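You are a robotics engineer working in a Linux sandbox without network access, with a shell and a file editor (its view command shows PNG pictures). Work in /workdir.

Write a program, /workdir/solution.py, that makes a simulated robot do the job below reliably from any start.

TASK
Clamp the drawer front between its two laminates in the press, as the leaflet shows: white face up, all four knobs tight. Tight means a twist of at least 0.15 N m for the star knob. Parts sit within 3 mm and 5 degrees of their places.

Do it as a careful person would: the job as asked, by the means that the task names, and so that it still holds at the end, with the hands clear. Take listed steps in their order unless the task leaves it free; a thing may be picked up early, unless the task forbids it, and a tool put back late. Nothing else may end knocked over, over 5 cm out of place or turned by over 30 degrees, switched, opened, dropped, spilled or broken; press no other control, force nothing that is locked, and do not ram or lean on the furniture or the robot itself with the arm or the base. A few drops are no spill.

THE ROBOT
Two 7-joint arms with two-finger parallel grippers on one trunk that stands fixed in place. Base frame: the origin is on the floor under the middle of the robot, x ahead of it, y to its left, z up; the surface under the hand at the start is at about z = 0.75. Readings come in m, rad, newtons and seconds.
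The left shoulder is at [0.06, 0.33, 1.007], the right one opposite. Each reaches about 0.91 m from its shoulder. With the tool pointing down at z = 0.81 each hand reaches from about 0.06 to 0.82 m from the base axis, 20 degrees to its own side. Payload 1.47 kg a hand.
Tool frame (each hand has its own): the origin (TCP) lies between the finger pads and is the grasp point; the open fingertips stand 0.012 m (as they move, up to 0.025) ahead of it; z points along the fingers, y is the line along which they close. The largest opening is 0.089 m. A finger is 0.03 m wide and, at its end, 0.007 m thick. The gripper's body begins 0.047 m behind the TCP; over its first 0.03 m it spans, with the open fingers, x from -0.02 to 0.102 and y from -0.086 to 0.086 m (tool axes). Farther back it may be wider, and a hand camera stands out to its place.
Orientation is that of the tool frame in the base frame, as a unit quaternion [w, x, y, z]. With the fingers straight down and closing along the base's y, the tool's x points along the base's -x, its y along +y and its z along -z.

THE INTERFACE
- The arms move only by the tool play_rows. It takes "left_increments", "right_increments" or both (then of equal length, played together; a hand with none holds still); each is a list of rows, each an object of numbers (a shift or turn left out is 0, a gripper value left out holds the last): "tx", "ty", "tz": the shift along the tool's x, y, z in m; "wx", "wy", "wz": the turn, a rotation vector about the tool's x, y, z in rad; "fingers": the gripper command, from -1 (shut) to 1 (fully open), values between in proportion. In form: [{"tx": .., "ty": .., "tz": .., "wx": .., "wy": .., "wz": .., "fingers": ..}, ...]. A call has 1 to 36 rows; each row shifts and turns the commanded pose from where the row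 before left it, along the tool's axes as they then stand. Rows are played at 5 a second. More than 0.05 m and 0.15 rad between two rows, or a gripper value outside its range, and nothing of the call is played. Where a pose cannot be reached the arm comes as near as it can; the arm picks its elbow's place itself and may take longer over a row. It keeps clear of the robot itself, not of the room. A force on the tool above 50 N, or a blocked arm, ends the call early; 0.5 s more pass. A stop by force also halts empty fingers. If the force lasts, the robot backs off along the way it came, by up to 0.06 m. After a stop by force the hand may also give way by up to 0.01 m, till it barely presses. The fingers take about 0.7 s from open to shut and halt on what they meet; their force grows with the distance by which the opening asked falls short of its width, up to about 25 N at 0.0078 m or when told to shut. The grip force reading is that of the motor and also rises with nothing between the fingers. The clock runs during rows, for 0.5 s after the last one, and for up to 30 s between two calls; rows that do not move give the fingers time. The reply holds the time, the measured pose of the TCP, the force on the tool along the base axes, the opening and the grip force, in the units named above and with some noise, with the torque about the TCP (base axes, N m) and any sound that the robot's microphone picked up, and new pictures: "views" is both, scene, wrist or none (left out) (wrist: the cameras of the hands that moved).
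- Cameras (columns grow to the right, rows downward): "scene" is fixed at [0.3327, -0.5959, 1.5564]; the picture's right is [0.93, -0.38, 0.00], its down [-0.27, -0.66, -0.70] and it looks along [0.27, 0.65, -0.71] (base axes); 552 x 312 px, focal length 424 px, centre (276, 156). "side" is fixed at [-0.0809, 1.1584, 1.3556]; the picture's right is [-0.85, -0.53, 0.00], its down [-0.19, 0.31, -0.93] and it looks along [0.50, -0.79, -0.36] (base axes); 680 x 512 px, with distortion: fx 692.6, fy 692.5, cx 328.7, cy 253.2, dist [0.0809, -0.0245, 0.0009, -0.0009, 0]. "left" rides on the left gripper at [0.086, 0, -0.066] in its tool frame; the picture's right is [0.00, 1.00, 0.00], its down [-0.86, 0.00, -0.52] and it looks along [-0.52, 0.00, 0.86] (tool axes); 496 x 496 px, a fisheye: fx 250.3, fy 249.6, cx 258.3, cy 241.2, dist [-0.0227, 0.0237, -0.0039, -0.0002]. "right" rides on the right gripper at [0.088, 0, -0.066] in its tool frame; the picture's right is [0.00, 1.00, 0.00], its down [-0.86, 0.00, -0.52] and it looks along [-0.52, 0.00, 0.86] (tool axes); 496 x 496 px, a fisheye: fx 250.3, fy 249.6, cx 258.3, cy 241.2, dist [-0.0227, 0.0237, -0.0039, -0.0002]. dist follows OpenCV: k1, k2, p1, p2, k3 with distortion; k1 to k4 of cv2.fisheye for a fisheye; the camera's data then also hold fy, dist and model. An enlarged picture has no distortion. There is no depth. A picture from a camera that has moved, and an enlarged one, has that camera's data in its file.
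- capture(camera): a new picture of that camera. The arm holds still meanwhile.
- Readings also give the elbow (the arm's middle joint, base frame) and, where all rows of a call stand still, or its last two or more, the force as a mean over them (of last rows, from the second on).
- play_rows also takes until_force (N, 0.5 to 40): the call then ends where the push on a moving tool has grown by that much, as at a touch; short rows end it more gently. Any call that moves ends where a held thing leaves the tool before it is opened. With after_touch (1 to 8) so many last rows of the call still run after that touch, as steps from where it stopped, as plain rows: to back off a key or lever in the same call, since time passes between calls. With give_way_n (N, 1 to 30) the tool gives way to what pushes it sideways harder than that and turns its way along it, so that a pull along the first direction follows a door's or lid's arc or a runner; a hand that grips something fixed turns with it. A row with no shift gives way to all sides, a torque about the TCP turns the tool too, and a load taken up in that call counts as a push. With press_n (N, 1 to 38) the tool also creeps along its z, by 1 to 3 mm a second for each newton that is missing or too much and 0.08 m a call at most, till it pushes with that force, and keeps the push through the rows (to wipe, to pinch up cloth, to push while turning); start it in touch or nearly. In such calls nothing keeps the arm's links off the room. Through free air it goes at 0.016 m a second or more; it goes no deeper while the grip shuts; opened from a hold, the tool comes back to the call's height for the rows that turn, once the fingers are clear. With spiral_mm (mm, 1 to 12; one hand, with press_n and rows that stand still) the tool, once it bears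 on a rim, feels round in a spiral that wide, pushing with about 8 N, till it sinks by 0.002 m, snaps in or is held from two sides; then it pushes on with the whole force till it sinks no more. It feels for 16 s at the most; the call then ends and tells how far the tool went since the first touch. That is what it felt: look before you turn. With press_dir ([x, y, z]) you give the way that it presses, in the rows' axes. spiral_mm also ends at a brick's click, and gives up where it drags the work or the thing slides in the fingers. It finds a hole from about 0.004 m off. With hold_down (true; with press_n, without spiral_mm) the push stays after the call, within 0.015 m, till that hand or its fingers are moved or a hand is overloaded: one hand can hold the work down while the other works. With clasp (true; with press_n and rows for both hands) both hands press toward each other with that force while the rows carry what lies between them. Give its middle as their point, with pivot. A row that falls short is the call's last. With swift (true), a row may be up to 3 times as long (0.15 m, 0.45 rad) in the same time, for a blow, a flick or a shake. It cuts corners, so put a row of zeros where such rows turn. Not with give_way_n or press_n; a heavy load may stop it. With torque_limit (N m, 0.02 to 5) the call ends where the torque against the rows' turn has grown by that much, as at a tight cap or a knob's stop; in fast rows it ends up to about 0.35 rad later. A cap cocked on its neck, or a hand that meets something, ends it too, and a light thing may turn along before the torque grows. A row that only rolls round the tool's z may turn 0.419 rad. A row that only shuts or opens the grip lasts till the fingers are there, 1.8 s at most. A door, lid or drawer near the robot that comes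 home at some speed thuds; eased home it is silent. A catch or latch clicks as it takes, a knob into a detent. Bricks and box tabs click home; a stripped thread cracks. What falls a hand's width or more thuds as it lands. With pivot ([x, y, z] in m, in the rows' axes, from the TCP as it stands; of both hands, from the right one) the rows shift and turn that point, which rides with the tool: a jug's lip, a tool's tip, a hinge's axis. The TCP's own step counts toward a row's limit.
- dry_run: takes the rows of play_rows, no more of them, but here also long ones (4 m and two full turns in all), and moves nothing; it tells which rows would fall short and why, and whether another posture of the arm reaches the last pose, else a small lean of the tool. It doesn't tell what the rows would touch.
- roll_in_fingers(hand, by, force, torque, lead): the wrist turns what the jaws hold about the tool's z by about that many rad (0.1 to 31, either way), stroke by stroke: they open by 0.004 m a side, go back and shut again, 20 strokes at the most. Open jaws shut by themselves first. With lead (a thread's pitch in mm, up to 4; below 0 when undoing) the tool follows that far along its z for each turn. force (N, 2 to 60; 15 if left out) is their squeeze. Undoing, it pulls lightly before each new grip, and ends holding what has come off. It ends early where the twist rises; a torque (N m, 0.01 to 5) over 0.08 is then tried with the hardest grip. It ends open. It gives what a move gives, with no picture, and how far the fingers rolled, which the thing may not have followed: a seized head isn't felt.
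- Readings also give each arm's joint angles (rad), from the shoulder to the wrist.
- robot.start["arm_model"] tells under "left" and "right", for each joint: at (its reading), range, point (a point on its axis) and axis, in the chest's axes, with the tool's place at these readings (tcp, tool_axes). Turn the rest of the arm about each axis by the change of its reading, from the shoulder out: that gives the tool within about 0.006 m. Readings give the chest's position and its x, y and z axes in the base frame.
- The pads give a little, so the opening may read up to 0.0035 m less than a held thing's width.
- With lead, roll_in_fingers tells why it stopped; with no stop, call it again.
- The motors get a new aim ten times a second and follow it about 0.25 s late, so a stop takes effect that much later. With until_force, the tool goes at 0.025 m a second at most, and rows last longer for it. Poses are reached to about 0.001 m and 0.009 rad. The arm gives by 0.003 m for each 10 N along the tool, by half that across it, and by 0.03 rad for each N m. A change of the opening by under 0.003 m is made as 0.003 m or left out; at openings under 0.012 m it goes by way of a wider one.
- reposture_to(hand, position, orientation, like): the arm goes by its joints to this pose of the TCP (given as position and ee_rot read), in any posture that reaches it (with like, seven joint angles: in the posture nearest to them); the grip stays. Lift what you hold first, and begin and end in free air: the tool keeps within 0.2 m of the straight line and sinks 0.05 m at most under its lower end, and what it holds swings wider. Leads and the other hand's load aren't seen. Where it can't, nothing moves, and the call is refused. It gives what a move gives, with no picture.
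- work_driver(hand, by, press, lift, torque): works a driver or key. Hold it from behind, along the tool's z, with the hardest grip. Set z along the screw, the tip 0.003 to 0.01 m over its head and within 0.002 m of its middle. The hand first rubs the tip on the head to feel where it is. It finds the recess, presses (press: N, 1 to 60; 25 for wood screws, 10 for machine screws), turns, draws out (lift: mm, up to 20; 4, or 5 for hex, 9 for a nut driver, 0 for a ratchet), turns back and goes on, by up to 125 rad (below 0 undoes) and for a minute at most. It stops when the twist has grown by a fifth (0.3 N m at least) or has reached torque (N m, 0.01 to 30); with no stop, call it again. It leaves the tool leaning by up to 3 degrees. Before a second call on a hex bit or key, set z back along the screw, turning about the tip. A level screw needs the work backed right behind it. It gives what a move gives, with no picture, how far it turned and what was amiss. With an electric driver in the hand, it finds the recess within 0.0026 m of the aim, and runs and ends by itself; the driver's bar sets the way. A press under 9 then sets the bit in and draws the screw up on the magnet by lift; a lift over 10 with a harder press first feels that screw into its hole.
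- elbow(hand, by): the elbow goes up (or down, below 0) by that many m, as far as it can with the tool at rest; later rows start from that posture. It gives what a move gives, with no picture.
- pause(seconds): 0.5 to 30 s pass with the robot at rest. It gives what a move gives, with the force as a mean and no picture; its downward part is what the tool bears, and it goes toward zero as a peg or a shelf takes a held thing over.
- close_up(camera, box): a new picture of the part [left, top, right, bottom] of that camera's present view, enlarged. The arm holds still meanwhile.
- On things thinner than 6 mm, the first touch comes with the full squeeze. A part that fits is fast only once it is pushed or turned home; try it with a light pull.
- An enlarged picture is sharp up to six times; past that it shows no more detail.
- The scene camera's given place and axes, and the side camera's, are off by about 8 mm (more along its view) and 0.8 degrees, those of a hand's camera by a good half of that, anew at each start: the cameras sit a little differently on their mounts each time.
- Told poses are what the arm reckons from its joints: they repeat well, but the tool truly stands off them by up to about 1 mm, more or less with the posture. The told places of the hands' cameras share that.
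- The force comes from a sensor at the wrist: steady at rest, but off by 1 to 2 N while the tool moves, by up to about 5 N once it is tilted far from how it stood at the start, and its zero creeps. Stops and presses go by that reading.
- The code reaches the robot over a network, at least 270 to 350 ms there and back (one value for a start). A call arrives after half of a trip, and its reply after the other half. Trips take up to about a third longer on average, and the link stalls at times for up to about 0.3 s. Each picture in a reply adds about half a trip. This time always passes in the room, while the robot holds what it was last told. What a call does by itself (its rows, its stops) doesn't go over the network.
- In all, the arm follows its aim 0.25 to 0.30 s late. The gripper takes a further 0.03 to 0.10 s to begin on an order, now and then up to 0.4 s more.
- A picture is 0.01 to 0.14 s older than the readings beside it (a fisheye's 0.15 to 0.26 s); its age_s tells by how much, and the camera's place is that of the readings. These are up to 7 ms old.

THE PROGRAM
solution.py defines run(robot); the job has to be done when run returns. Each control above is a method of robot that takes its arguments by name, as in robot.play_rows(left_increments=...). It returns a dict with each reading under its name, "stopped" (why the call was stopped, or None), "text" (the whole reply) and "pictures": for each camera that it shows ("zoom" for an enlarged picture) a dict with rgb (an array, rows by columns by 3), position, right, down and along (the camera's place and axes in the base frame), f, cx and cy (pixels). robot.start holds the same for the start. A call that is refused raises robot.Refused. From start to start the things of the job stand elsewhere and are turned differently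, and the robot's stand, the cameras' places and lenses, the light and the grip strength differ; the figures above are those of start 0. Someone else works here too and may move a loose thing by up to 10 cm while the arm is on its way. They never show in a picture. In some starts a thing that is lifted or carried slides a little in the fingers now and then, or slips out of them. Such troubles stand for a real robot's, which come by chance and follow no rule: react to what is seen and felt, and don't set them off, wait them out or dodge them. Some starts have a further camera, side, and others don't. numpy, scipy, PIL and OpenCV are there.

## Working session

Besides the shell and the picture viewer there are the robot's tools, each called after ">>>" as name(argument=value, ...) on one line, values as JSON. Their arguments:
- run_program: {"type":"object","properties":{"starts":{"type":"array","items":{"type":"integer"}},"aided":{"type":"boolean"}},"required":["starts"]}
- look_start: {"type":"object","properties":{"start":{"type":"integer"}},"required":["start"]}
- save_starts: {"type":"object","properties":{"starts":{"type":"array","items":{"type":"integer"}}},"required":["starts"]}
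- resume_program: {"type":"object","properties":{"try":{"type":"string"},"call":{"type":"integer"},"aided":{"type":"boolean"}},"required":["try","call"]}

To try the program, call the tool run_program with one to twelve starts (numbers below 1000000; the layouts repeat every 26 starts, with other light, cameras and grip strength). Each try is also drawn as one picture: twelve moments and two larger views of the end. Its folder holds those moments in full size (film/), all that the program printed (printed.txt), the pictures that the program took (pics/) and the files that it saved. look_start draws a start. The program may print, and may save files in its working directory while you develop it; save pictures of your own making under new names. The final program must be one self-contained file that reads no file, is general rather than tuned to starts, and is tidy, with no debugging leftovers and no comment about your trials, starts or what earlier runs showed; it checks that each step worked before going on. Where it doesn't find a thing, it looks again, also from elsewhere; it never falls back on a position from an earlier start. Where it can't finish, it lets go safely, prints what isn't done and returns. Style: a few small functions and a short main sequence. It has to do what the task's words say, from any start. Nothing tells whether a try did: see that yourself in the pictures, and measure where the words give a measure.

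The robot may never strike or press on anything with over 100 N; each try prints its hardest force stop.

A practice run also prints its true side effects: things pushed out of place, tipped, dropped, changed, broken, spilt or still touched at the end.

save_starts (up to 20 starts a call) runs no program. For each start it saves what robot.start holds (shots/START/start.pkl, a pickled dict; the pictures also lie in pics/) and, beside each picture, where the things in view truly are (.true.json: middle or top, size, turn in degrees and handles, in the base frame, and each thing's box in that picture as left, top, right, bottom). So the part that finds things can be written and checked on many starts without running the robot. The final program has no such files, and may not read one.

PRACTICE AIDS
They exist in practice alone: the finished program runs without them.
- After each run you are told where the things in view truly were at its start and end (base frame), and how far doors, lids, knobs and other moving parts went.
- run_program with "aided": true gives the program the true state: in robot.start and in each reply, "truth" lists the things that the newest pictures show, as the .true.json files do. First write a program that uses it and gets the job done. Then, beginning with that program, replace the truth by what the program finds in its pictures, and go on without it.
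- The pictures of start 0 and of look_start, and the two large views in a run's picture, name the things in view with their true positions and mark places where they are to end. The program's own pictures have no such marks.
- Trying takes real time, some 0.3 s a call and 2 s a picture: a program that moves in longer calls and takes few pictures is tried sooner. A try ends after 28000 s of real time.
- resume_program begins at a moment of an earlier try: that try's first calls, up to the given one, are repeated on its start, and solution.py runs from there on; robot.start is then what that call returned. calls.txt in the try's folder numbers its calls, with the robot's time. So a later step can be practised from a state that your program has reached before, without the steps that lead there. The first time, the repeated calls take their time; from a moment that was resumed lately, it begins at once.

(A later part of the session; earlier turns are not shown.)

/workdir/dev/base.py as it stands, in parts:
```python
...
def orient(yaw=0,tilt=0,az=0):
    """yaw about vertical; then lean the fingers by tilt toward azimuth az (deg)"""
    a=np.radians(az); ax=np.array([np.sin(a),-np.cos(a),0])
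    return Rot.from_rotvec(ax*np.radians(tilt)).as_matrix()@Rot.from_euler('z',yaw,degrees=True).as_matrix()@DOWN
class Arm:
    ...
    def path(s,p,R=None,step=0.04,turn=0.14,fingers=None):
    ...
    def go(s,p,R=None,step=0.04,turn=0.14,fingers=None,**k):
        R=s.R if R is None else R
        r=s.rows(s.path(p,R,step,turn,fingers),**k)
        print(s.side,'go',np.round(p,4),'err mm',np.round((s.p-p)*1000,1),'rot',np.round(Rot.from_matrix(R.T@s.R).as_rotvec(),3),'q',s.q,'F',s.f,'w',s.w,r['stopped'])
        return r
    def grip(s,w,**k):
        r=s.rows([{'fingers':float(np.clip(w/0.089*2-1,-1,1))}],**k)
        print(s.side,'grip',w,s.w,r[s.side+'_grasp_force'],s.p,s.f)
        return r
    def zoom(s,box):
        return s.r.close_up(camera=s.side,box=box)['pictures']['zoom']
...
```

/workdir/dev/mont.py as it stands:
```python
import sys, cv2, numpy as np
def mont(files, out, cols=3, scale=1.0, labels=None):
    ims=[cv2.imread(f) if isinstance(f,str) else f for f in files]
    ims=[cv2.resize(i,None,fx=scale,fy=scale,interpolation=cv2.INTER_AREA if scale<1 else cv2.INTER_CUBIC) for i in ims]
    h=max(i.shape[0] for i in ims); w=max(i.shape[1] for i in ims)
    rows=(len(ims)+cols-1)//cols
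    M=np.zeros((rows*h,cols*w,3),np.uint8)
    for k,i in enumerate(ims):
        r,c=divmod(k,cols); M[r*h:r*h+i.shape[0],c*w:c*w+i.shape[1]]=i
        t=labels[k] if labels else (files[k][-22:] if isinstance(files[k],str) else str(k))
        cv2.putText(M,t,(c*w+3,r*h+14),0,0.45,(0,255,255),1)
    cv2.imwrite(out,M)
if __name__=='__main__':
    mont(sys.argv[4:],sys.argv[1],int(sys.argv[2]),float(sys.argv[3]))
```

View /workdir/v/m1.png

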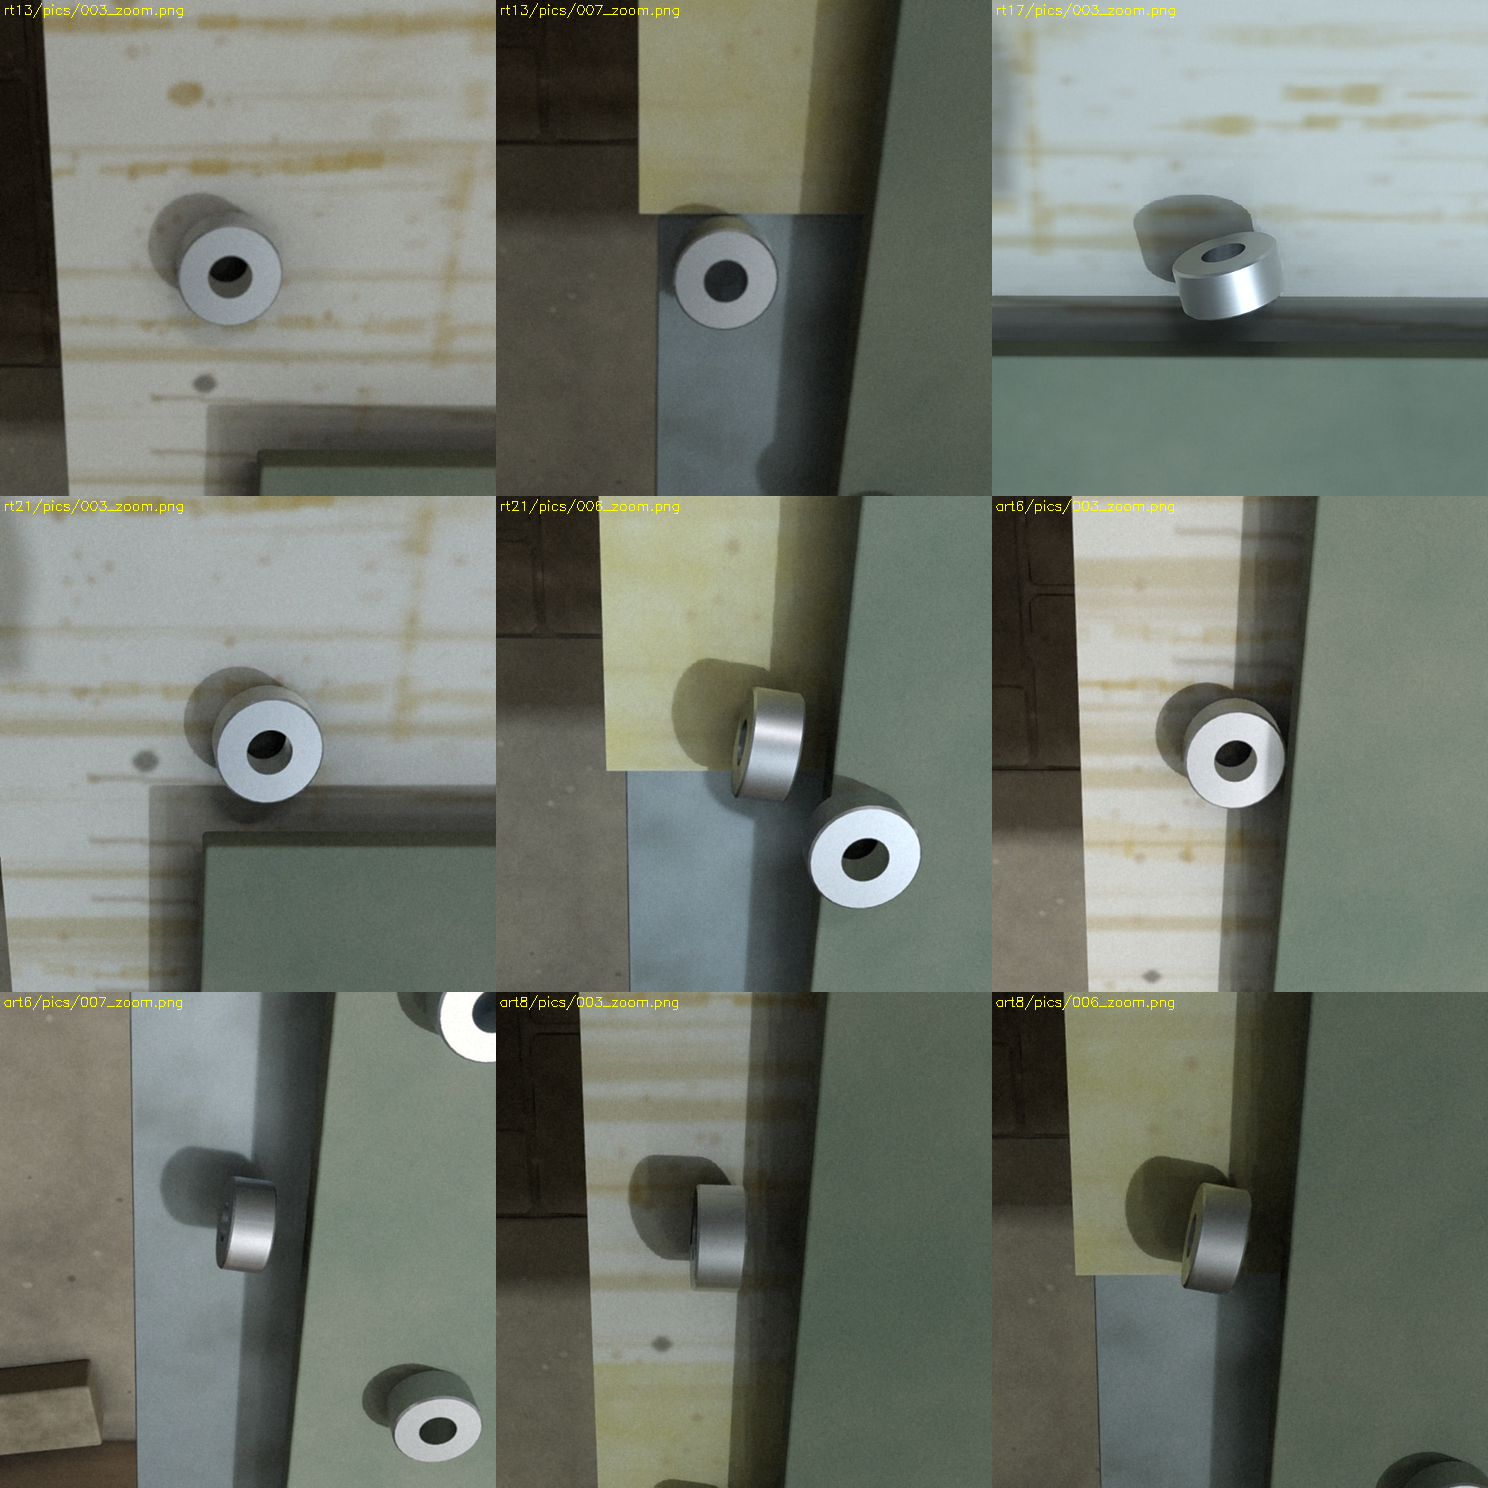

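```bash
cd /workdir; python3 -c "import torch" 2>&1; pip list 2>/dev/null | head -30; cat > dev/e1.py <<'E'
LOG=[]
def shot(A,c,half):
    R=A.R; pos=A.p+R@[0.086,0,-0.066]; right=R[:,1]; down=R@[-0.856,0,-0.517]; along=R@[-0.517,0,0.856]
    v=np.array(c)-pos; x=np.array([v@right,v@down,v@along]); th=np.arctan2(np.hypot(*x[:2]),x[2]); u=x[:2]/np.hypot(*x[:2])*th*250+[258,241]
    z=A.zoom([max(0,u[0]-half),max(0,u[1]-half),min(496,u[0]+half),min(496,u[1]+half)])
    LOG.append(dict(pic=z,p=A.p,R=A.R,q=A.q,w=A.w,side=A.side))
def run(robot):
    L=Arm(robot,'left'); Rr=Arm(robot,'right')
    c=np.array([0.595,0.115,0.80])
    for yaw in (0,45,90,135,180,225,270):
        R=orient(yaw)
        L.go(np.array([0.595,0.115,0.96])+R[:,0]*0.03,R); shot(L,c,130)
    L.go([0.54,0.115,0.95],orient(135)); 
    L.go([0.54,0.115,0.93],orient(0,15,0)); shot(L,c,130); shot(L,[0.546,0.165,0.84],60); shot(L,[0.595,0.205,0.81],60)
    L.go([0.595,0.19,0.93],orient(90,0,0)); shot(L,c,130); shot(L,[0.595,0.205,0.81],60)
    L.go([0.595,0.15,0.93],orient(90,25,90)); shot(L,c,130); shot(L,[0.595,0.205,0.81],60)
    L.go([0.65,0.22,0.93],orient(0,0,0)); shot(L,[0.725,0.22,0.78],42); shot(L,[0.644,0.165,0.878],42)
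    pickle.dump(LOG,open('log.pkl','wb'))
    L.go([0.42,0.22,0.90],orient(20,0,0))
    for w in (0.089,0.07,0.055,0.036,0.022,0.0):
        L.go([0.42,0.22,0.785],orient(20)); L.grip(w)
        L.go([0.42,0.22,0.755],step=0.001,until_force=2)
        print('TOUCH',w,L.p,L.f)
    L.go([0.42,0.22,0.90],orient(20,0,0)); L.grip(0.07)
    r=robot.close_up(camera='side',box=[300,150,520,400])
    L.go([0.42,0.22,0.90],orient(58,0,0))
    r=robot.close_up(camera='side',box=[300,150,520,400])
    L.go([0.42,0.22,0.90],orient(148,0,0))
    r=robot.close_up(camera='side',box=[300,150,520,400])
E
cat dev/base.py dev/e1.py > solution.py
```

```text
Traceback (most recent call last):
  File "<string>", line 1, in <module>
    import torch
ModuleNotFoundError: No module named 'torch'
```

>>> run_program(starts=[0])

```text
start 0: the program ran to its end; ended at 87 s after 54 calls; force stops 0; side effects: none; picture: runs/006_start0/film.png
truly, at the start (base frame, m): brown backing laminate middle [0.605, 0.275, 0.779], turned 0.0 degrees; plywood drawer front middle [0.605, 0.361, 0.785], turned 0.0 degrees; white face laminate middle [0.605, 0.447, 0.779], turned 0.0 degrees; red pressing block middle [0.605, -0.045, 0.787], turned 0.0 degrees; clamping bar middle [0.63, -0.114, 0.777], turned -177.0 degrees; clamping bar middle [0.741, -0.228, 0.777], turned -92.0 degrees; steel spacer middle [0.484, -0.178, 0.773], turned -32.0 degrees; steel spacer middle [0.605, -0.169, 0.773], turned -76.0 degrees; steel spacer middle [0.57, -0.231, 0.773], turned -142.0 degrees; steel spacer middle [0.701, -0.17, 0.773], turned 70.0 degrees; star knob middle [0.725, 0.22, 0.779], turned -90.0 degrees; star knob middle [0.725, 0.15, 0.779], turned -90.0 degrees; star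 knob middle [0.725, 0.08, 0.779], turned -90.0 degrees; star knob middle [0.725, 0.01, 0.779], turned -90.0 degrees; laminate chip middle [0.39, -0.165, 0.751], turned -30.0 degrees; laminate press middle [0.595, 0.115, 0.823], turned -90.0 degrees
truly, at the end (base frame, m): brown backing laminate middle [0.605, 0.275, 0.779], turned 0.0 degrees; plywood drawer front middle [0.605, 0.361, 0.785], turned 0.0 degrees; white face laminate middle [0.605, 0.447, 0.779], turned 0.0 degrees; red pressing block middle [0.605, -0.045, 0.787], turned 0.0 degrees; clamping bar middle [0.63, -0.114, 0.777], turned -177.0 degrees; clamping bar middle [0.741, -0.228, 0.777], turned -92.0 degrees; steel spacer middle [0.484, -0.178, 0.773], turned -32.0 degrees; steel spacer middle [0.605, -0.169, 0.773], turned -76.0 degrees; steel spacer middle [0.57, -0.231, 0.773], turned -142.0 degrees; steel spacer middle [0.701, -0.17, 0.773], turned 70.0 degrees; star knob middle [0.725, 0.22, 0.779], turned -90.0 degrees; star knob middle [0.725, 0.15, 0.779], turned -90.0 degrees; star knob middle [0.725, 0.08, 0.779], turned -90.0 degrees; star knob middle [0.725, 0.01, 0.779], turned -90.0 degrees; laminate press middle [0.595, 0.115, 0.823], turned -90.0 degrees; laminate chip middle [0.39, -0.165, 0.751], turned -30.0 degrees
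e tool changed by as much as was asked; the commanded pose now lies on the row's line, as far along as the tool got
TOUCH 0.055 [0.4201 0.2204 0.7728] [-0.2 -0.1  0.6]
left go [0.42  0.22  0.785] err mm [ 0.   0.  -0.3] rot [0.004 0.001 0.001] q [ 0.572  0.061 -0.274  2.59   0.04   0.49  -2.529] F [0.  0.  0.2] w 0.0548 None
left grip 0.036 0.036 0.1 [0.42   0.2201 0.7848] [0.  0.  0.2]
left go [0.42  0.22  0.755] err mm [ 0.1  0.  20.2] rot [0. 0. 0.] q [ 0.571  0.093 -0.267  2.59   0.059  0.461 -2.541] F [ 0.4 -0.3  1.2] w 0.036 stopped in row 11 (left hand): the force on the tool changed by as much as was asked; the commanded pose now lies on the row's line, as far along as the tool got
TOUCH 0.036 [0.4201 0.22   0.7752] [ 0.4 -0.3  1.2]
left go [0.42  0.22  0.785] err mm [ 0.4  0.  -0.1] rot [-0.003  0.004  0.001] q [ 0.571  0.065 -0.271  2.583  0.037  0.501 -2.525] F [ 0.6 -0.7  0.4] w 0.036 None
left grip 0.022 0.022 0.0 [0.42   0.22   0.7846] [ 0.2 -0.1  0. ]
left go [0.42  0.22  0.755] err mm [-0.2 -0.1 21.1] rot [0. 0. 0.] q [ 0.567  0.093 -0.264  2.585  0.056  0.475 -2.539] F [ 0.2 -0.2  0.4] w 0.022 stopped in row 11 (left hand): the force on the tool changed by as much as was asked; the commanded pose now lies on the row's line, as far along as the tool got
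TOUCH 0.022 [0.4198 0.2199 0.7761] [ 0.2 -0.2  0.4]
left go [0.42  0.22  0.785] err mm [-0.6  0.2 -0.5] rot [ 0.004 -0.001  0.001] q [ 0.567  0.059 -0.267  2.594  0.037  0.489 -2.525] F [ 0.2 -0.4  0. ] w 0.022 None
left grip 0.0 0.0 20.6 [0.4197 0.22   0.7846] [ 0.3  0.  -0.2]
left go [0.42  0.22  0.755] err mm [ 0.1 -0.2 20. ] rot [0. 0. 0.] q [ 0.564  0.093 -0.26   2.592  0.058  0.457 -2.541] F [ 0.3 -0.3  0.8] w 0.0 stopped in row 11 (left hand): the force on the tool changed by as much as was asked; the commanded pose now lies on the row's line, as far along as the tool got
TOUCH 0.0 [0.4201 0.2198 0.775 ] [ 0.3 -0.3  0.8]
left go [0.42 0.22 0.9 ] err mm [-0.7 -0.4  1. ] rot [-0.005 -0.005 -0.001] q [ 0.548 -0.234 -0.241  2.482 -0.08   0.887 -2.429] F [ 0.3 -0.5  0.3] w 0.0 None
left grip 0.07 0.07 0.1 [0.4195 0.2193 0.9007] [-0.1 -0.2  0.1]
left go [0.42 0.22 0.9 ] err mm [ 0.   0.3 -0.5] rot [-0.002  0.004 -0.001] q [ 0.471 -0.223 -0.175  2.48  -0.045  0.885 -1.796] F [ 0.2 -0.2  0.3] w 0.07 None
left go [0.42 0.22 0.9 ] err mm [ 0.3  0.1 -0.3] rot [ 0.001  0.004 -0.005] q [ 2.950e-01 -2.230e-01  2.000e-03  2.484e+00 -2.000e-03  8.780e-01
 -2.570e-01] F [ 0.3 -0.3  0.3] w 0.0696 None
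```

```bash
cd /workdir; grep TOUCH runs/006_start0/printed.txt; head -16 runs/006_start0/printed.txt | cut -c1-200; ls runs/006_start0; python3 dev/mont.py v/m1.png 3 1 $(ls runs/006_start0/pics/*zoom.png | sed -n '8,16p');  python3 dev/mont.py v/m2.png 3 1 $(ls runs/006_start0/pics/*zoom.png | tail -3)
```

```text
TOUCH 0.089 [0.4198 0.2197 0.7629] [ 0.4 -0.2  1.5]
TOUCH 0.07 [0.4196 0.2195 0.7695] [0.2 0.  0.9]
TOUCH 0.055 [0.4201 0.2204 0.7728] [-0.2 -0.1  0.6]
TOUCH 0.036 [0.4201 0.22   0.7752] [ 0.4 -0.3  1.2]
TOUCH 0.022 [0.4198 0.2199 0.7761] [ 0.2 -0.2  0.4]
TOUCH 0.0 [0.4201 0.2198 0.775 ] [ 0.3 -0.3  0.8]
left go [0.565 0.115 0.96 ] err mm [-0.3  0.1 -0.6] rot [0. 0. 0.] q [ 1.168  0.396 -0.904  1.716  0.333  1.192 -2.965] F [-0.1  0.1 -0.5] w 0.0888 None
left go [0.5738 0.0938 0.96  ] err mm [-0.5 -0.7  0.1] rot [ 0.     0.    -0.003] q [ 1.243  0.532 -1.028  1.621  0.473  1.262 -2.225] F [ 0.  -0.3  0.1] w 0.0888 None
left go [0.595 0.085 0.96 ] err mm [ 0.  -0.4  0.6] rot [-0.003  0.    -0.   ] q [ 1.208  0.675 -1.096  1.489  0.607  1.349 -1.503] F [ 0.  -0.2 -0.1] w 0.0888 None
left go [0.6162 0.0938 0.96  ] err mm [-0.2  0.2  0.7] rot [ 0.004 -0.002  0.002] q [ 1.171  0.806 -1.201  1.388  0.742  1.438 -0.796] F [ 0.3 -0.5  0.2] w 0.0888 None
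left go [0.625 0.115 0.96 ] err mm [ 0.1  1.3 -1. ] rot [-0.    -0.002 -0.004] q [ 1.157  0.881 -1.3    1.379  0.841  1.492 -0.089] F [ 0.2 -0.4  0.1] w 0.0888 None
left go [0.6162 0.1362 0.96  ] err mm [ 0.3 -1.   0.5] rot [-0.004  0.     0.006] q [ 1.22   0.939 -1.436  1.457  0.932  1.527  0.6  ] F [0.1 0.  0.2] w 0.0888 None
left go [0.595 0.145 0.96 ] err mm [-0.3 -0.  -0.1] rot [-0.001 -0.001 -0.006] q [ 1.316  1.016 -1.583  1.567  1.018  1.583  1.319] F [0.7 0.  0.2] w 0.0888 None
left go [0.54  0.115 0.95 ] err mm [-0.3  0.6  0. ] rot [-0.003 -0.003  0.007] q [ 1.538  0.642 -1.396  1.801  0.665  1.286 -0.827] F [ 0.2 -0.2  0. ] w 0.0888 None
left go [0.54  0.115 0.93 ] err mm [-0.2 -0.3 -0.1] rot [-0.004 -0.001 -0.001] q [ 1.581  0.18  -1.155  2.14   0.073  0.695 -2.738] F [ 0.6 -0.6  0.3] w 0.0888 None
left go [0.595 0.19  0.93 ] err mm [ 0.3 -0.1 -0.8] rot [ 0.003  0.003 -0.   ] q [ 1.189  0.607 -1.168  1.728  0.6    1.213 -1.709] F [ 0.4 -0.6  0.6] w 0.0888 None
left go [0.595 0.15  0.93 ] err mm [0.1 0.4 0.1] rot [-0.001 -0.    -0.003] q [ 1.281  0.874 -1.204  1.484  0.379  1.379 -1.457] F [0.2 0.  0.3] w 0.0888 None
left go [0.65 0.22 0.93] err mm [-1.2 -3.3  0.6] rot [-0.002  0.006  0.008] q [ 0.449  0.494 -0.33   1.506  0.166  1.175 -3.06 ] F [-0.5 -1.4  1. ] w 0.0888 None
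left go [0.42 0.22 0.9 ] err mm [ 0.6  1.9 -1.5] rot [ 0.004 -0.01  -0.009] q [ 0.581 -0.236 -0.283  2.491 -0.087  0.869 -2.424] F [ 0.  -0.1  0.4] w 0.0888 None
left go [0.42  0.22  0.785] err mm [ 0.  -0.1  0.5] rot [-0.004 -0.001 -0.001] q [ 0.59   0.061 -0.29   2.587  0.033  0.499 -2.52 ] F [ 0.  -0.5  0.5] w 0.0888 None
left grip 0.089 0.0888 0.1 [0.4196 0.2199 0.7856] [ 0.1 -0.4  0.3]
left go [0.42  0.22  0.755] err mm [-0.2 -0.3  7.9] rot [ 0.002 -0.002 -0.   ] q [ 0.581  0.134 -0.269  2.592  0.086  0.421 -2.557] F [ 0.4 -0.2  1.5] w 0.0888 stopped in row 24 (left hand): the force
calls.txt
film
film.png
log.pkl
pics
printed.txt
solution.py
```

View /workdir/v/m1.png

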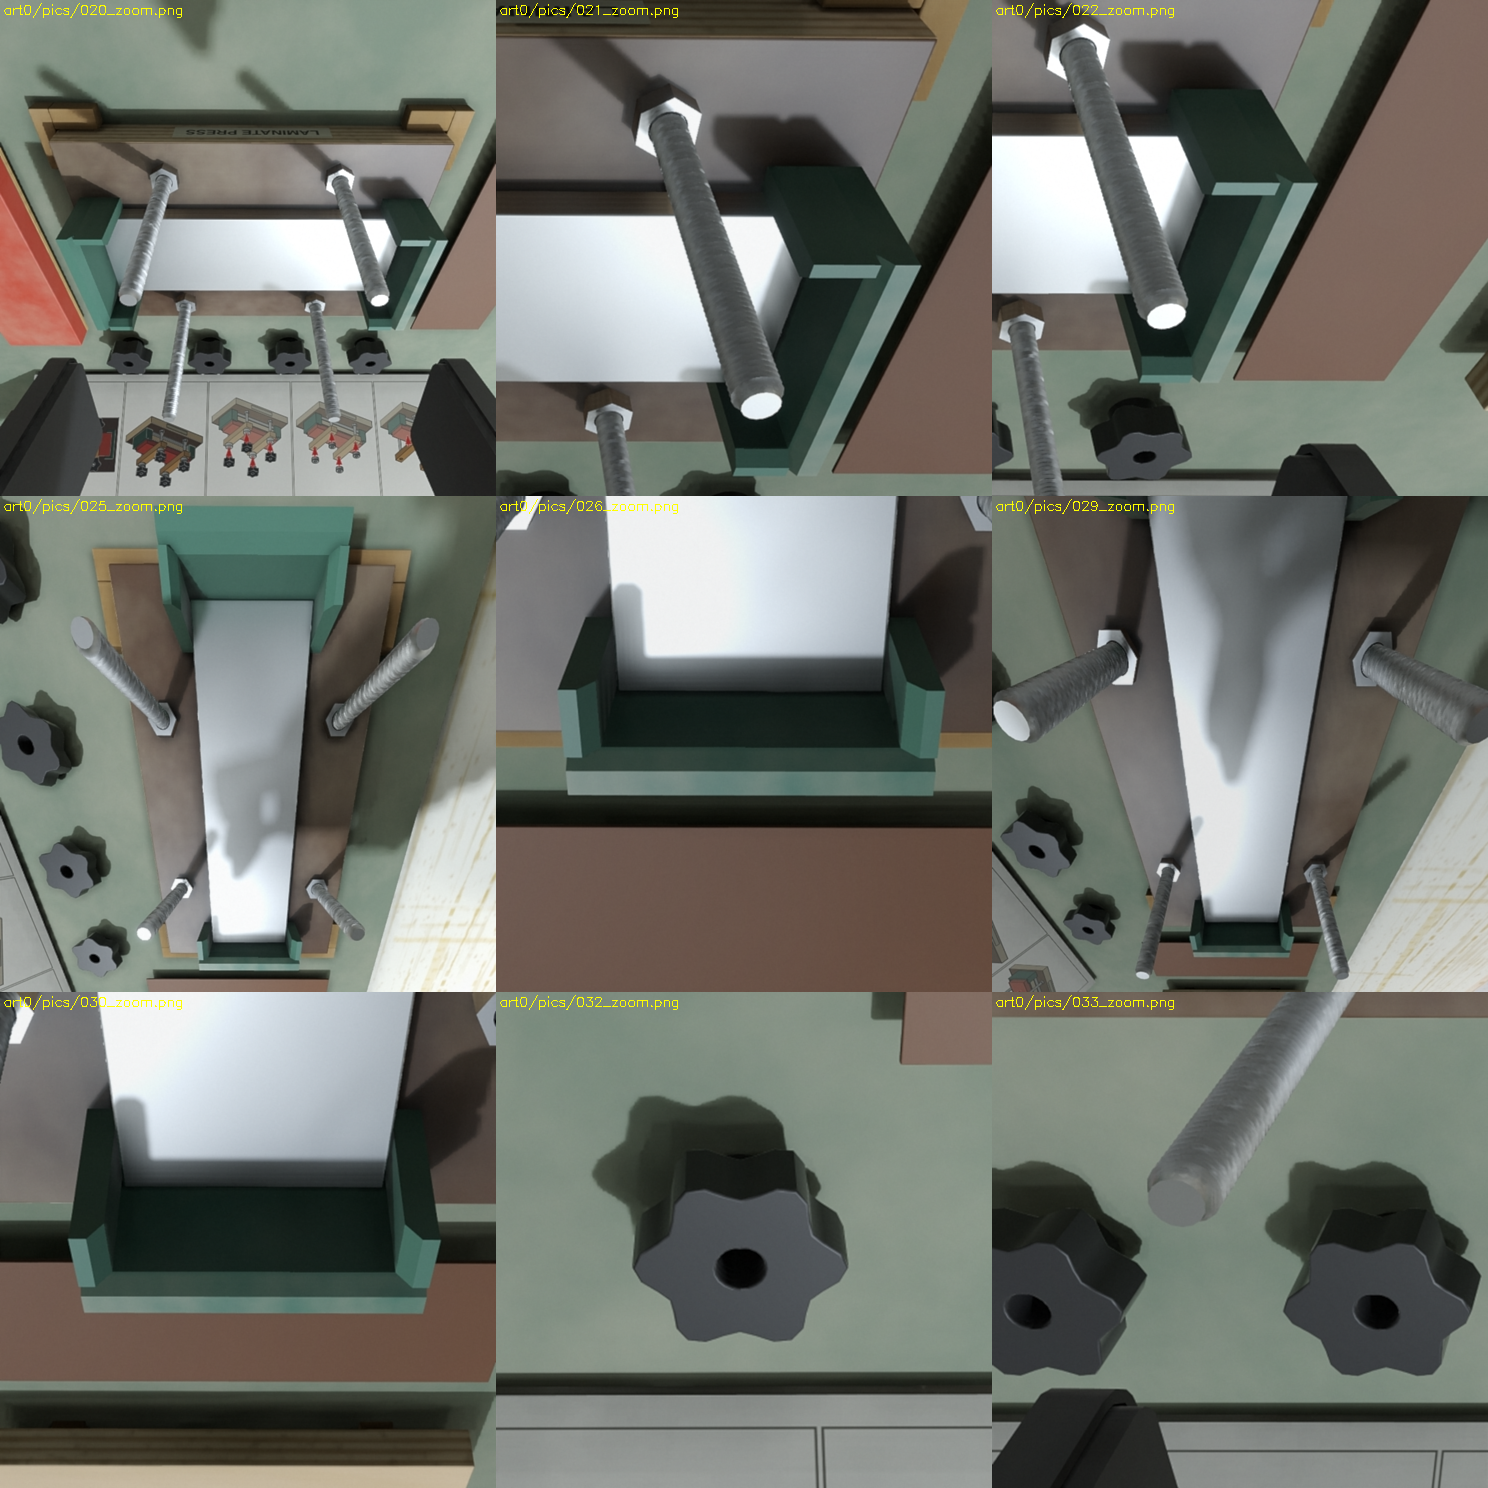

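View /workdir/v/m2.png

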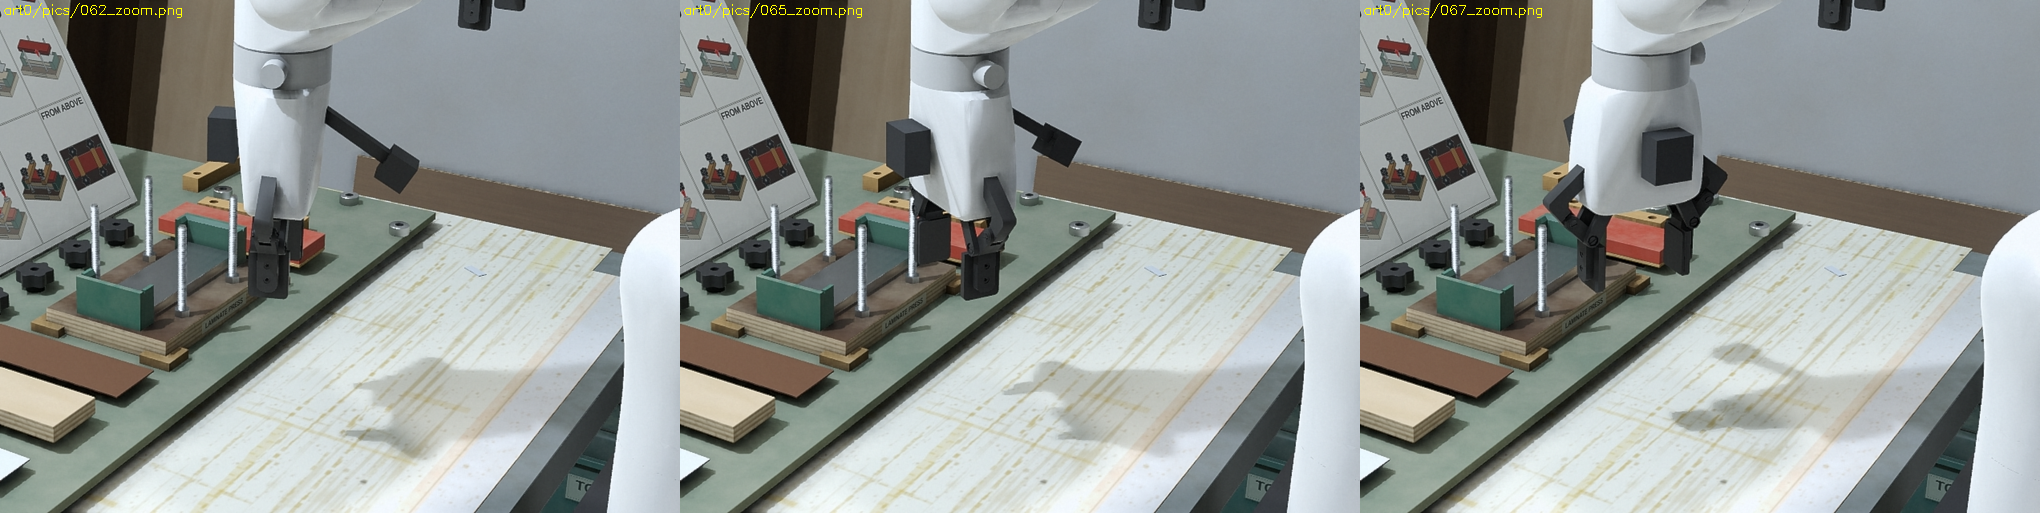

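```bash
cd /workdir; cat > dev/geo.py <<'E'
import pickle, numpy as np, cv2, sys
from scipy.spatial.transform import Rotation as Rot
from scipy.optimize import least_squares
from scipy.ndimage import map_coordinates
np.set_printoptions(precision=4,suppress=True,linewidth=200)
LOG=pickle.load(open('runs/006_start0/log.pkl','rb'))
def cam(pic,m=np.zeros(6)):
    M=np.array([pic['right'],pic['down'],pic['along']]).T
    M=Rot.from_matrix(M).as_matrix()
    return pic['position']+M@m[:3], M@Rot.from_rotvec(m[3:]).as_matrix()
def proj(pic,X,m=np.zeros(6)):
    P,M=cam(pic,m); x=(X-P)@M
    return x[...,:2]/x[...,2:]*pic['f']+[pic['cx'],pic['cy']]
def hit(pic,u,z,m=np.zeros(6)):
    P,M=cam(pic,m); d=M@[(u[0]-pic['cx'])/pic['f'],(u[1]-pic['cy'])/pic['f'],1]; return P+d*(z-P[2])/d[2]
if __name__=='__main__':
    for l in LOG: print(l['R'].T@(l['pic']['position']-l['p']), l['R'].T@l['pic']['along'], l['pic']['f'],l['pic']['cx'],l['pic']['cy'])
    for i,us in ((7,[(128,298),(380,299),(170,415),(333,418)]),(10,[(82,136),(427,135),(144,437),(357,435)])):
        for u in us: print(i,hit(LOG[i]['pic'],u,0.878))
    for u in [(52,143),(453,145)]: print('base',hit(LOG[7]['pic'],u,0.786))
    for u in [(110,68),(398,69),(190,458-0)]: print('base',hit(LOG[10]['pic'],u,0.786))
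    for u in [(193,104),(312,104),(212,446),(287,446)]: print('bed',hit(LOG[10]['pic'],u,0.796))
    for u in [(199,474),(299,473),(157,10),(352,10)]: print('guide',hit(LOG[10]['pic'],u,0.82),hit(LOG[10]['pic'],u,0.825))
E
python3 dev/geo.py
```

```text
[ 0.0863 -0.0004 -0.0662] [-0.5195 -0.0013  0.8545] 371.6 248.8 286.9
[ 0.0856 -0.0003 -0.0663] [-0.5168 -0.001   0.8561] 371.8 248.5 286.6
[ 0.0854 -0.     -0.0662] [-0.5158 -0.0019  0.8566] 371.2 249.4 288.0
[ 0.0856 -0.0013 -0.0652] [-0.5167  0.0027  0.8561] 370.5 246.8 289.9
[ 0.0859  0.0002 -0.0661] [-0.5168 -0.001   0.8561] 371.3 245.7 287.5
[ 0.0859 -0.0005 -0.0659] [-0.5169  0.0031  0.8561] 370.8 251.8 289.6
[ 0.0857 -0.0001 -0.0659] [-0.5178 -0.0009  0.8554] 371.1 248.8 288.7
[ 0.0855 -0.0003 -0.0661] [-0.5167  0.0025  0.8563] 371.2 249.2 288.2
[ 0.0855 -0.0004 -0.0661] [-0.5166  0.0033  0.8563] 871.9 -41.0 375.8
[ 0.0855 -0.0004 -0.0661] [-0.5167  0.0034  0.8563] 825.7 -115.8 287.5
[ 0.0852 -0.0004 -0.0659] [-0.5157  0.0009  0.8567] 268.4 246.2 473.8
[ 0.0855 -0.0001 -0.0658] [-0.5156  0.0004  0.8567] 983.4 245.5 293.6
[ 0.0862  0.0003 -0.0662] [-0.5149 -0.0011  0.8573] 268.4 247.5 482.7
[ 0.086   0.0003 -0.0662] [-0.5139 -0.0007  0.8578] 959.6 249.1 394.9
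[ 0.0847  0.0018 -0.0657] [-0.5188  0.0037  0.8549] 1424.4 229.6 94.7
[ 0.0851  0.002  -0.0654] [-0.5188  0.0042  0.8549] 1242.4 720.2 164.7
7 [0.543  0.0697 0.878 ]
7 [0.5431 0.1641 0.878 ]
7 [0.641 0.071 0.878]
7 [0.6446 0.1637 0.878 ]
10 [0.6437 0.0607 0.878 ]
10 [0.5435 0.0605 0.878 ]
10 [0.6439 0.155  0.878 ]
10 [0.5439 0.1537 0.878 ]
base [0.5265 0.0141 0.786 ]
base [0.5262 0.2201 0.786 ]
base [0.6613 0.0045 0.786 ]
base [0.5238 0.0047 0.786 ]
base [0.6453 0.2141 0.786 ]
bed [0.6214 0.0197 0.796 ]
bed [0.565  0.0197 0.796 ]
bed [0.6238 0.1978 0.796 ]
bed [0.5627 0.1976 0.796 ]
guide [0.6318 0.21   0.82  ] [0.6307 0.207  0.825 ]
guide [0.5557 0.2089 0.82  ] [0.5569 0.2059 0.825 ]
guide [0.6295 0.0075 0.82  ] [0.6286 0.0103 0.825 ]
guide [0.5566 0.0075 0.82  ] [0.5577 0.0103 0.825 ]
```

```bash
cd /workdir; cat > dev/ba.py <<'E'
import sys; sys.path.insert(0,'dev')
from geo import *
from mont import mont
names=['px','py','yaw','sx','sy','r','rt','zt','bx','by','zb','bedx','zbed','gx','gy','zg']
x0=np.array([0.595,0.115,0,0.048,0.045,0.004,0.003,0.878,0.066,0.1,0.786,0.028,0.796,0.036,0.094,0.826])
def seg(a,b,n):
    a,b=np.array(a,float),np.array(b,float); t=(np.arange(n)+.5)/n
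    return a+t[:,None]*(b-a), np.tile((b-a)/np.linalg.norm(b-a),(n,1))
def model(x,P):
    px,py,yaw,sx,sy,r,rt,zt,bx,by,zb,bedx,zbed,gx,gy,zg=x
    Rz=Rot.from_euler('z',yaw).as_matrix(); o=np.array([px,py,0]); Pl=Rz.T@(P-o); S=[]
    for a in (-1,1):
        for b in (-1,1):
            c=np.array([a*sx,b*sy,0]); v=(Pl-c)[:2]; d=np.linalg.norm(v); n=np.array([-v[1],v[0],0])/d
            k=r/d; 
            for s in (-1,1):
                e=c+r*(s*n*np.sqrt(1-k*k)+k*np.r_[v/d,0]); S.append(seg(e+[0,0,0.80],e+[0,0,0.872],12))
            t=np.arange(12)/12*2*np.pi
            S.append((c+np.c_[rt*np.cos(t),rt*np.sin(t),0*t+zt],np.c_[-np.sin(t),np.cos(t),0*t]))
        S.append(seg([a*bx,-by,zb],[a*bx,by,zb],24)); S.append(seg([-bx,a*by,zb],[bx,a*by,zb],12))
        S.append(seg([a*bedx,-.06,zbed],[a*bedx,.06,zbed],24))
        S.append(seg([-gx,a*gy,zg],[gx,a*gy,zg],12))
        for b in (-1,1): S.append(seg([b*gx,a*(gy-.02),zg],[b*gx,a*gy,zg],5))
    return np.vstack([s[0] for s in S])@Rz.T+o, np.vstack([s[1] for s in S])@Rz.T
def search(pic,X,T,m,reach):
    u=proj(pic,X,m); t=proj(pic,X+T*1e-4,m)-u; t/=np.linalg.norm(t,axis=1)[:,None]; n=np.c_[-t[:,1],t[:,0]]
    img=cv2.GaussianBlur(np.sqrt(pic['rgb'].astype(np.float32)),(0,0),0.7)
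    s=np.arange(-reach-1,reach+1.01,0.5)
    prof=0
    for k in (-2,-1,0,1,2):
        q=u[:,None]+s[None,:,None]*n[:,None]+k*t[:,None]
        prof=prof+cv2.remap(img,q[...,0].astype(np.float32),q[...,1].astype(np.float32),cv2.INTER_LINEAR,borderMode=cv2.BORDER_REPLICATE)/5
    g=np.linalg.norm(prof[:,2:]-prof[:,:-2],axis=2); s=s[1:-1]
    w=g*np.exp(-0.5*(s/reach)**2); i=np.clip(w.argmax(1),1,len(s)-2); j=np.arange(len(i))
    a,b,c=g[j,i-1],g[j,i],g[j,i+1]; off=s[i]+0.5*np.clip(0.5*(a-c)/np.minimum(a-2*b+c,-1e-6),-1,1)
    ok=(b>0.25)&(b>=a)&(b>=c)&(u>5).all(1)&(u<490).all(1)
    return u+off[:,None]*n,n,ok
V=list(range(14))
m=np.zeros(6); x=x0.copy(); dv=np.zeros((len(V),6))
free=[]
for it,(reach,nf) in enumerate([(.006,0),(.005,0),(.004,0),(.003,1),(.003,1),(.002,1),(.002,2),(.0012,2),(.001,2),(.0008,2)]):
    obs=[]
    for k,i in enumerate(V):
        pic=LOG[i]['pic']; X,T=model(x,cam(pic,m+dv[k])[0]); obs.append(search(pic,X,T,m+dv[k],max(2,reach*pic['f']/0.17)))
    def res(p):
        xx=p[:16]; mm=p[16:22]; d=p[22:].reshape(-1,6) if nf==2 else dv; R=[]
        for k,i in enumerate(V):
            pic=LOG[i]['pic']; X,T=model(xx,cam(pic,mm+d[k])[0]); q,n,ok=obs[k]
            e=((proj(pic,X,mm+d[k])-q)*n).sum(1)[ok]*370/pic['f']; sc=max(.3,reach*500); R.append(e/np.sqrt(1+(e/sc)**2)/0.5)
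        sig=np.array([1,1,1]+[1e-6 if nf==0 else .003]*13); sig[[7,8,9]]=1e-6 if nf==0 else [1e-6,1e-3,1e-3]; 
        return np.concatenate(R+[(xx-x0)/sig,mm/[.005,.005,.005,.01,.01,.01],(d/[3e-4,3e-4,3e-4,1e-3,1e-3,1e-3]).ravel()])
    p=np.r_[x,m,dv.ravel()] if nf==2 else np.r_[x,m]
    r=least_squares(res,p,x_scale=1e-3,max_nfev=6); x=r.x[:16]; m=r.x[16:22]
    if nf==2: dv=r.x[22:].reshape(-1,6)
    print(it,r.cost,m)
print(dict(zip(names,x.round(5).tolist()))); print(dv*1000)
ims=[]
for k,i in enumerate(V):
    pic=LOG[i]['pic']; im=cv2.resize(pic['rgb'][...,::-1],None,fx=2,fy=2,interpolation=cv2.INTER_CUBIC); X,T=model(x,cam(pic,m+dv[k])[0])
    for u in proj(pic,X,m+dv[k]): cv2.circle(im,tuple(np.round((u*2+.5)*4).astype(int).clip(-9999,9999)),5,(0,0,255),-1,cv2.LINE_AA,2)
    ims.append(im)
mont([ims[i] for i in (1,8,10,11)],'v/m1.png',2,0.8)
E
time python3 dev/ba.py
```

```text
0 29439.162295085487 [-0.0009  0.003   0.0007  0.0103  0.0025 -0.0051]
1 19260.984373317857 [-0.0018  0.0074  0.0025  0.0265  0.0038  0.0023]
2 8399.905189411225 [-0.0022  0.0067  0.0081  0.0228  0.0032 -0.0021]
3 2784.824218115328 [-0.0025  0.0041  0.0094  0.007   0.0053 -0.0065]
4 2916.4296198365705 [-0.0025  0.0042  0.0093  0.0075  0.0053 -0.0067]
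5 1319.8154810298095 [-0.0026  0.004   0.0094  0.0065  0.0054 -0.0063]
6 930.2082314298204 [-0.0019  0.0037  0.0093  0.0051  0.0024 -0.0026]
7 407.4528591841689 [-0.002   0.0037  0.0093  0.005   0.0026 -0.0027]
8 305.3959641352979 [-0.002   0.0037  0.0092  0.0048  0.0029 -0.003 ]
9 224.79774934945823 [-0.0021  0.0037  0.0092  0.0048  0.0031 -0.0033]
{'px': 0.59577, 'py': 0.11533, 'yaw': 0.00234, 'sx': 0.04804, 'sy': 0.04504, 'r': 0.00394, 'rt': 0.00296, 'zt': 0.878, 'bx': 0.06561, 'by': 0.09952, 'zb': 0.78993, 'bedx': 0.02795, 'zbed': 0.79976, 'gx': 0.03513, 'gy': 0.09418, 'zg': 0.82694}
[[ 0.0258 -0.071   0.2424  0.983   0.4564  0.9285]
 [ 0.1111 -0.1724  0.2867  0.586   1.13    0.2281]
 [-0.1121 -0.1624  0.3239 -0.4642  0.3563 -0.2749]
 [ 0.3939 -0.0392 -0.4314 -0.9174 -0.2527  0.352 ]
 [-0.0774  0.1055  0.1442 -0.9938 -0.5512 -1.2628]
 [ 0.0759  0.0158 -0.1722 -0.7903 -1.7386 -0.3678]
 [-0.0449  0.2033  0.0631  0.0096  0.0247 -1.0767]
 [ 0.1735 -0.1888  0.2292  0.6174 -0.3127  1.5074]
 [-0.057  -0.2503 -0.2334  1.1171  0.1784  0.3428]
 [ 0.0492 -0.2586  0.0731  0.9899  0.0527  0.108 ]
 [-0.1185  0.3457 -0.4485  0.1568  0.319  -0.365 ]
 [-0.0918 -0.0839 -0.0754  0.1646 -0.1764 -0.0366]
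 [-0.319   0.5391  0.1408 -1.4006  0.5604 -0.1915]
 [-0.0133  0.028  -0.1102 -0.0111 -0.0168  0.0753]]
real	0m44.437s
user	0m46.412s
sys	0m0.471s
```

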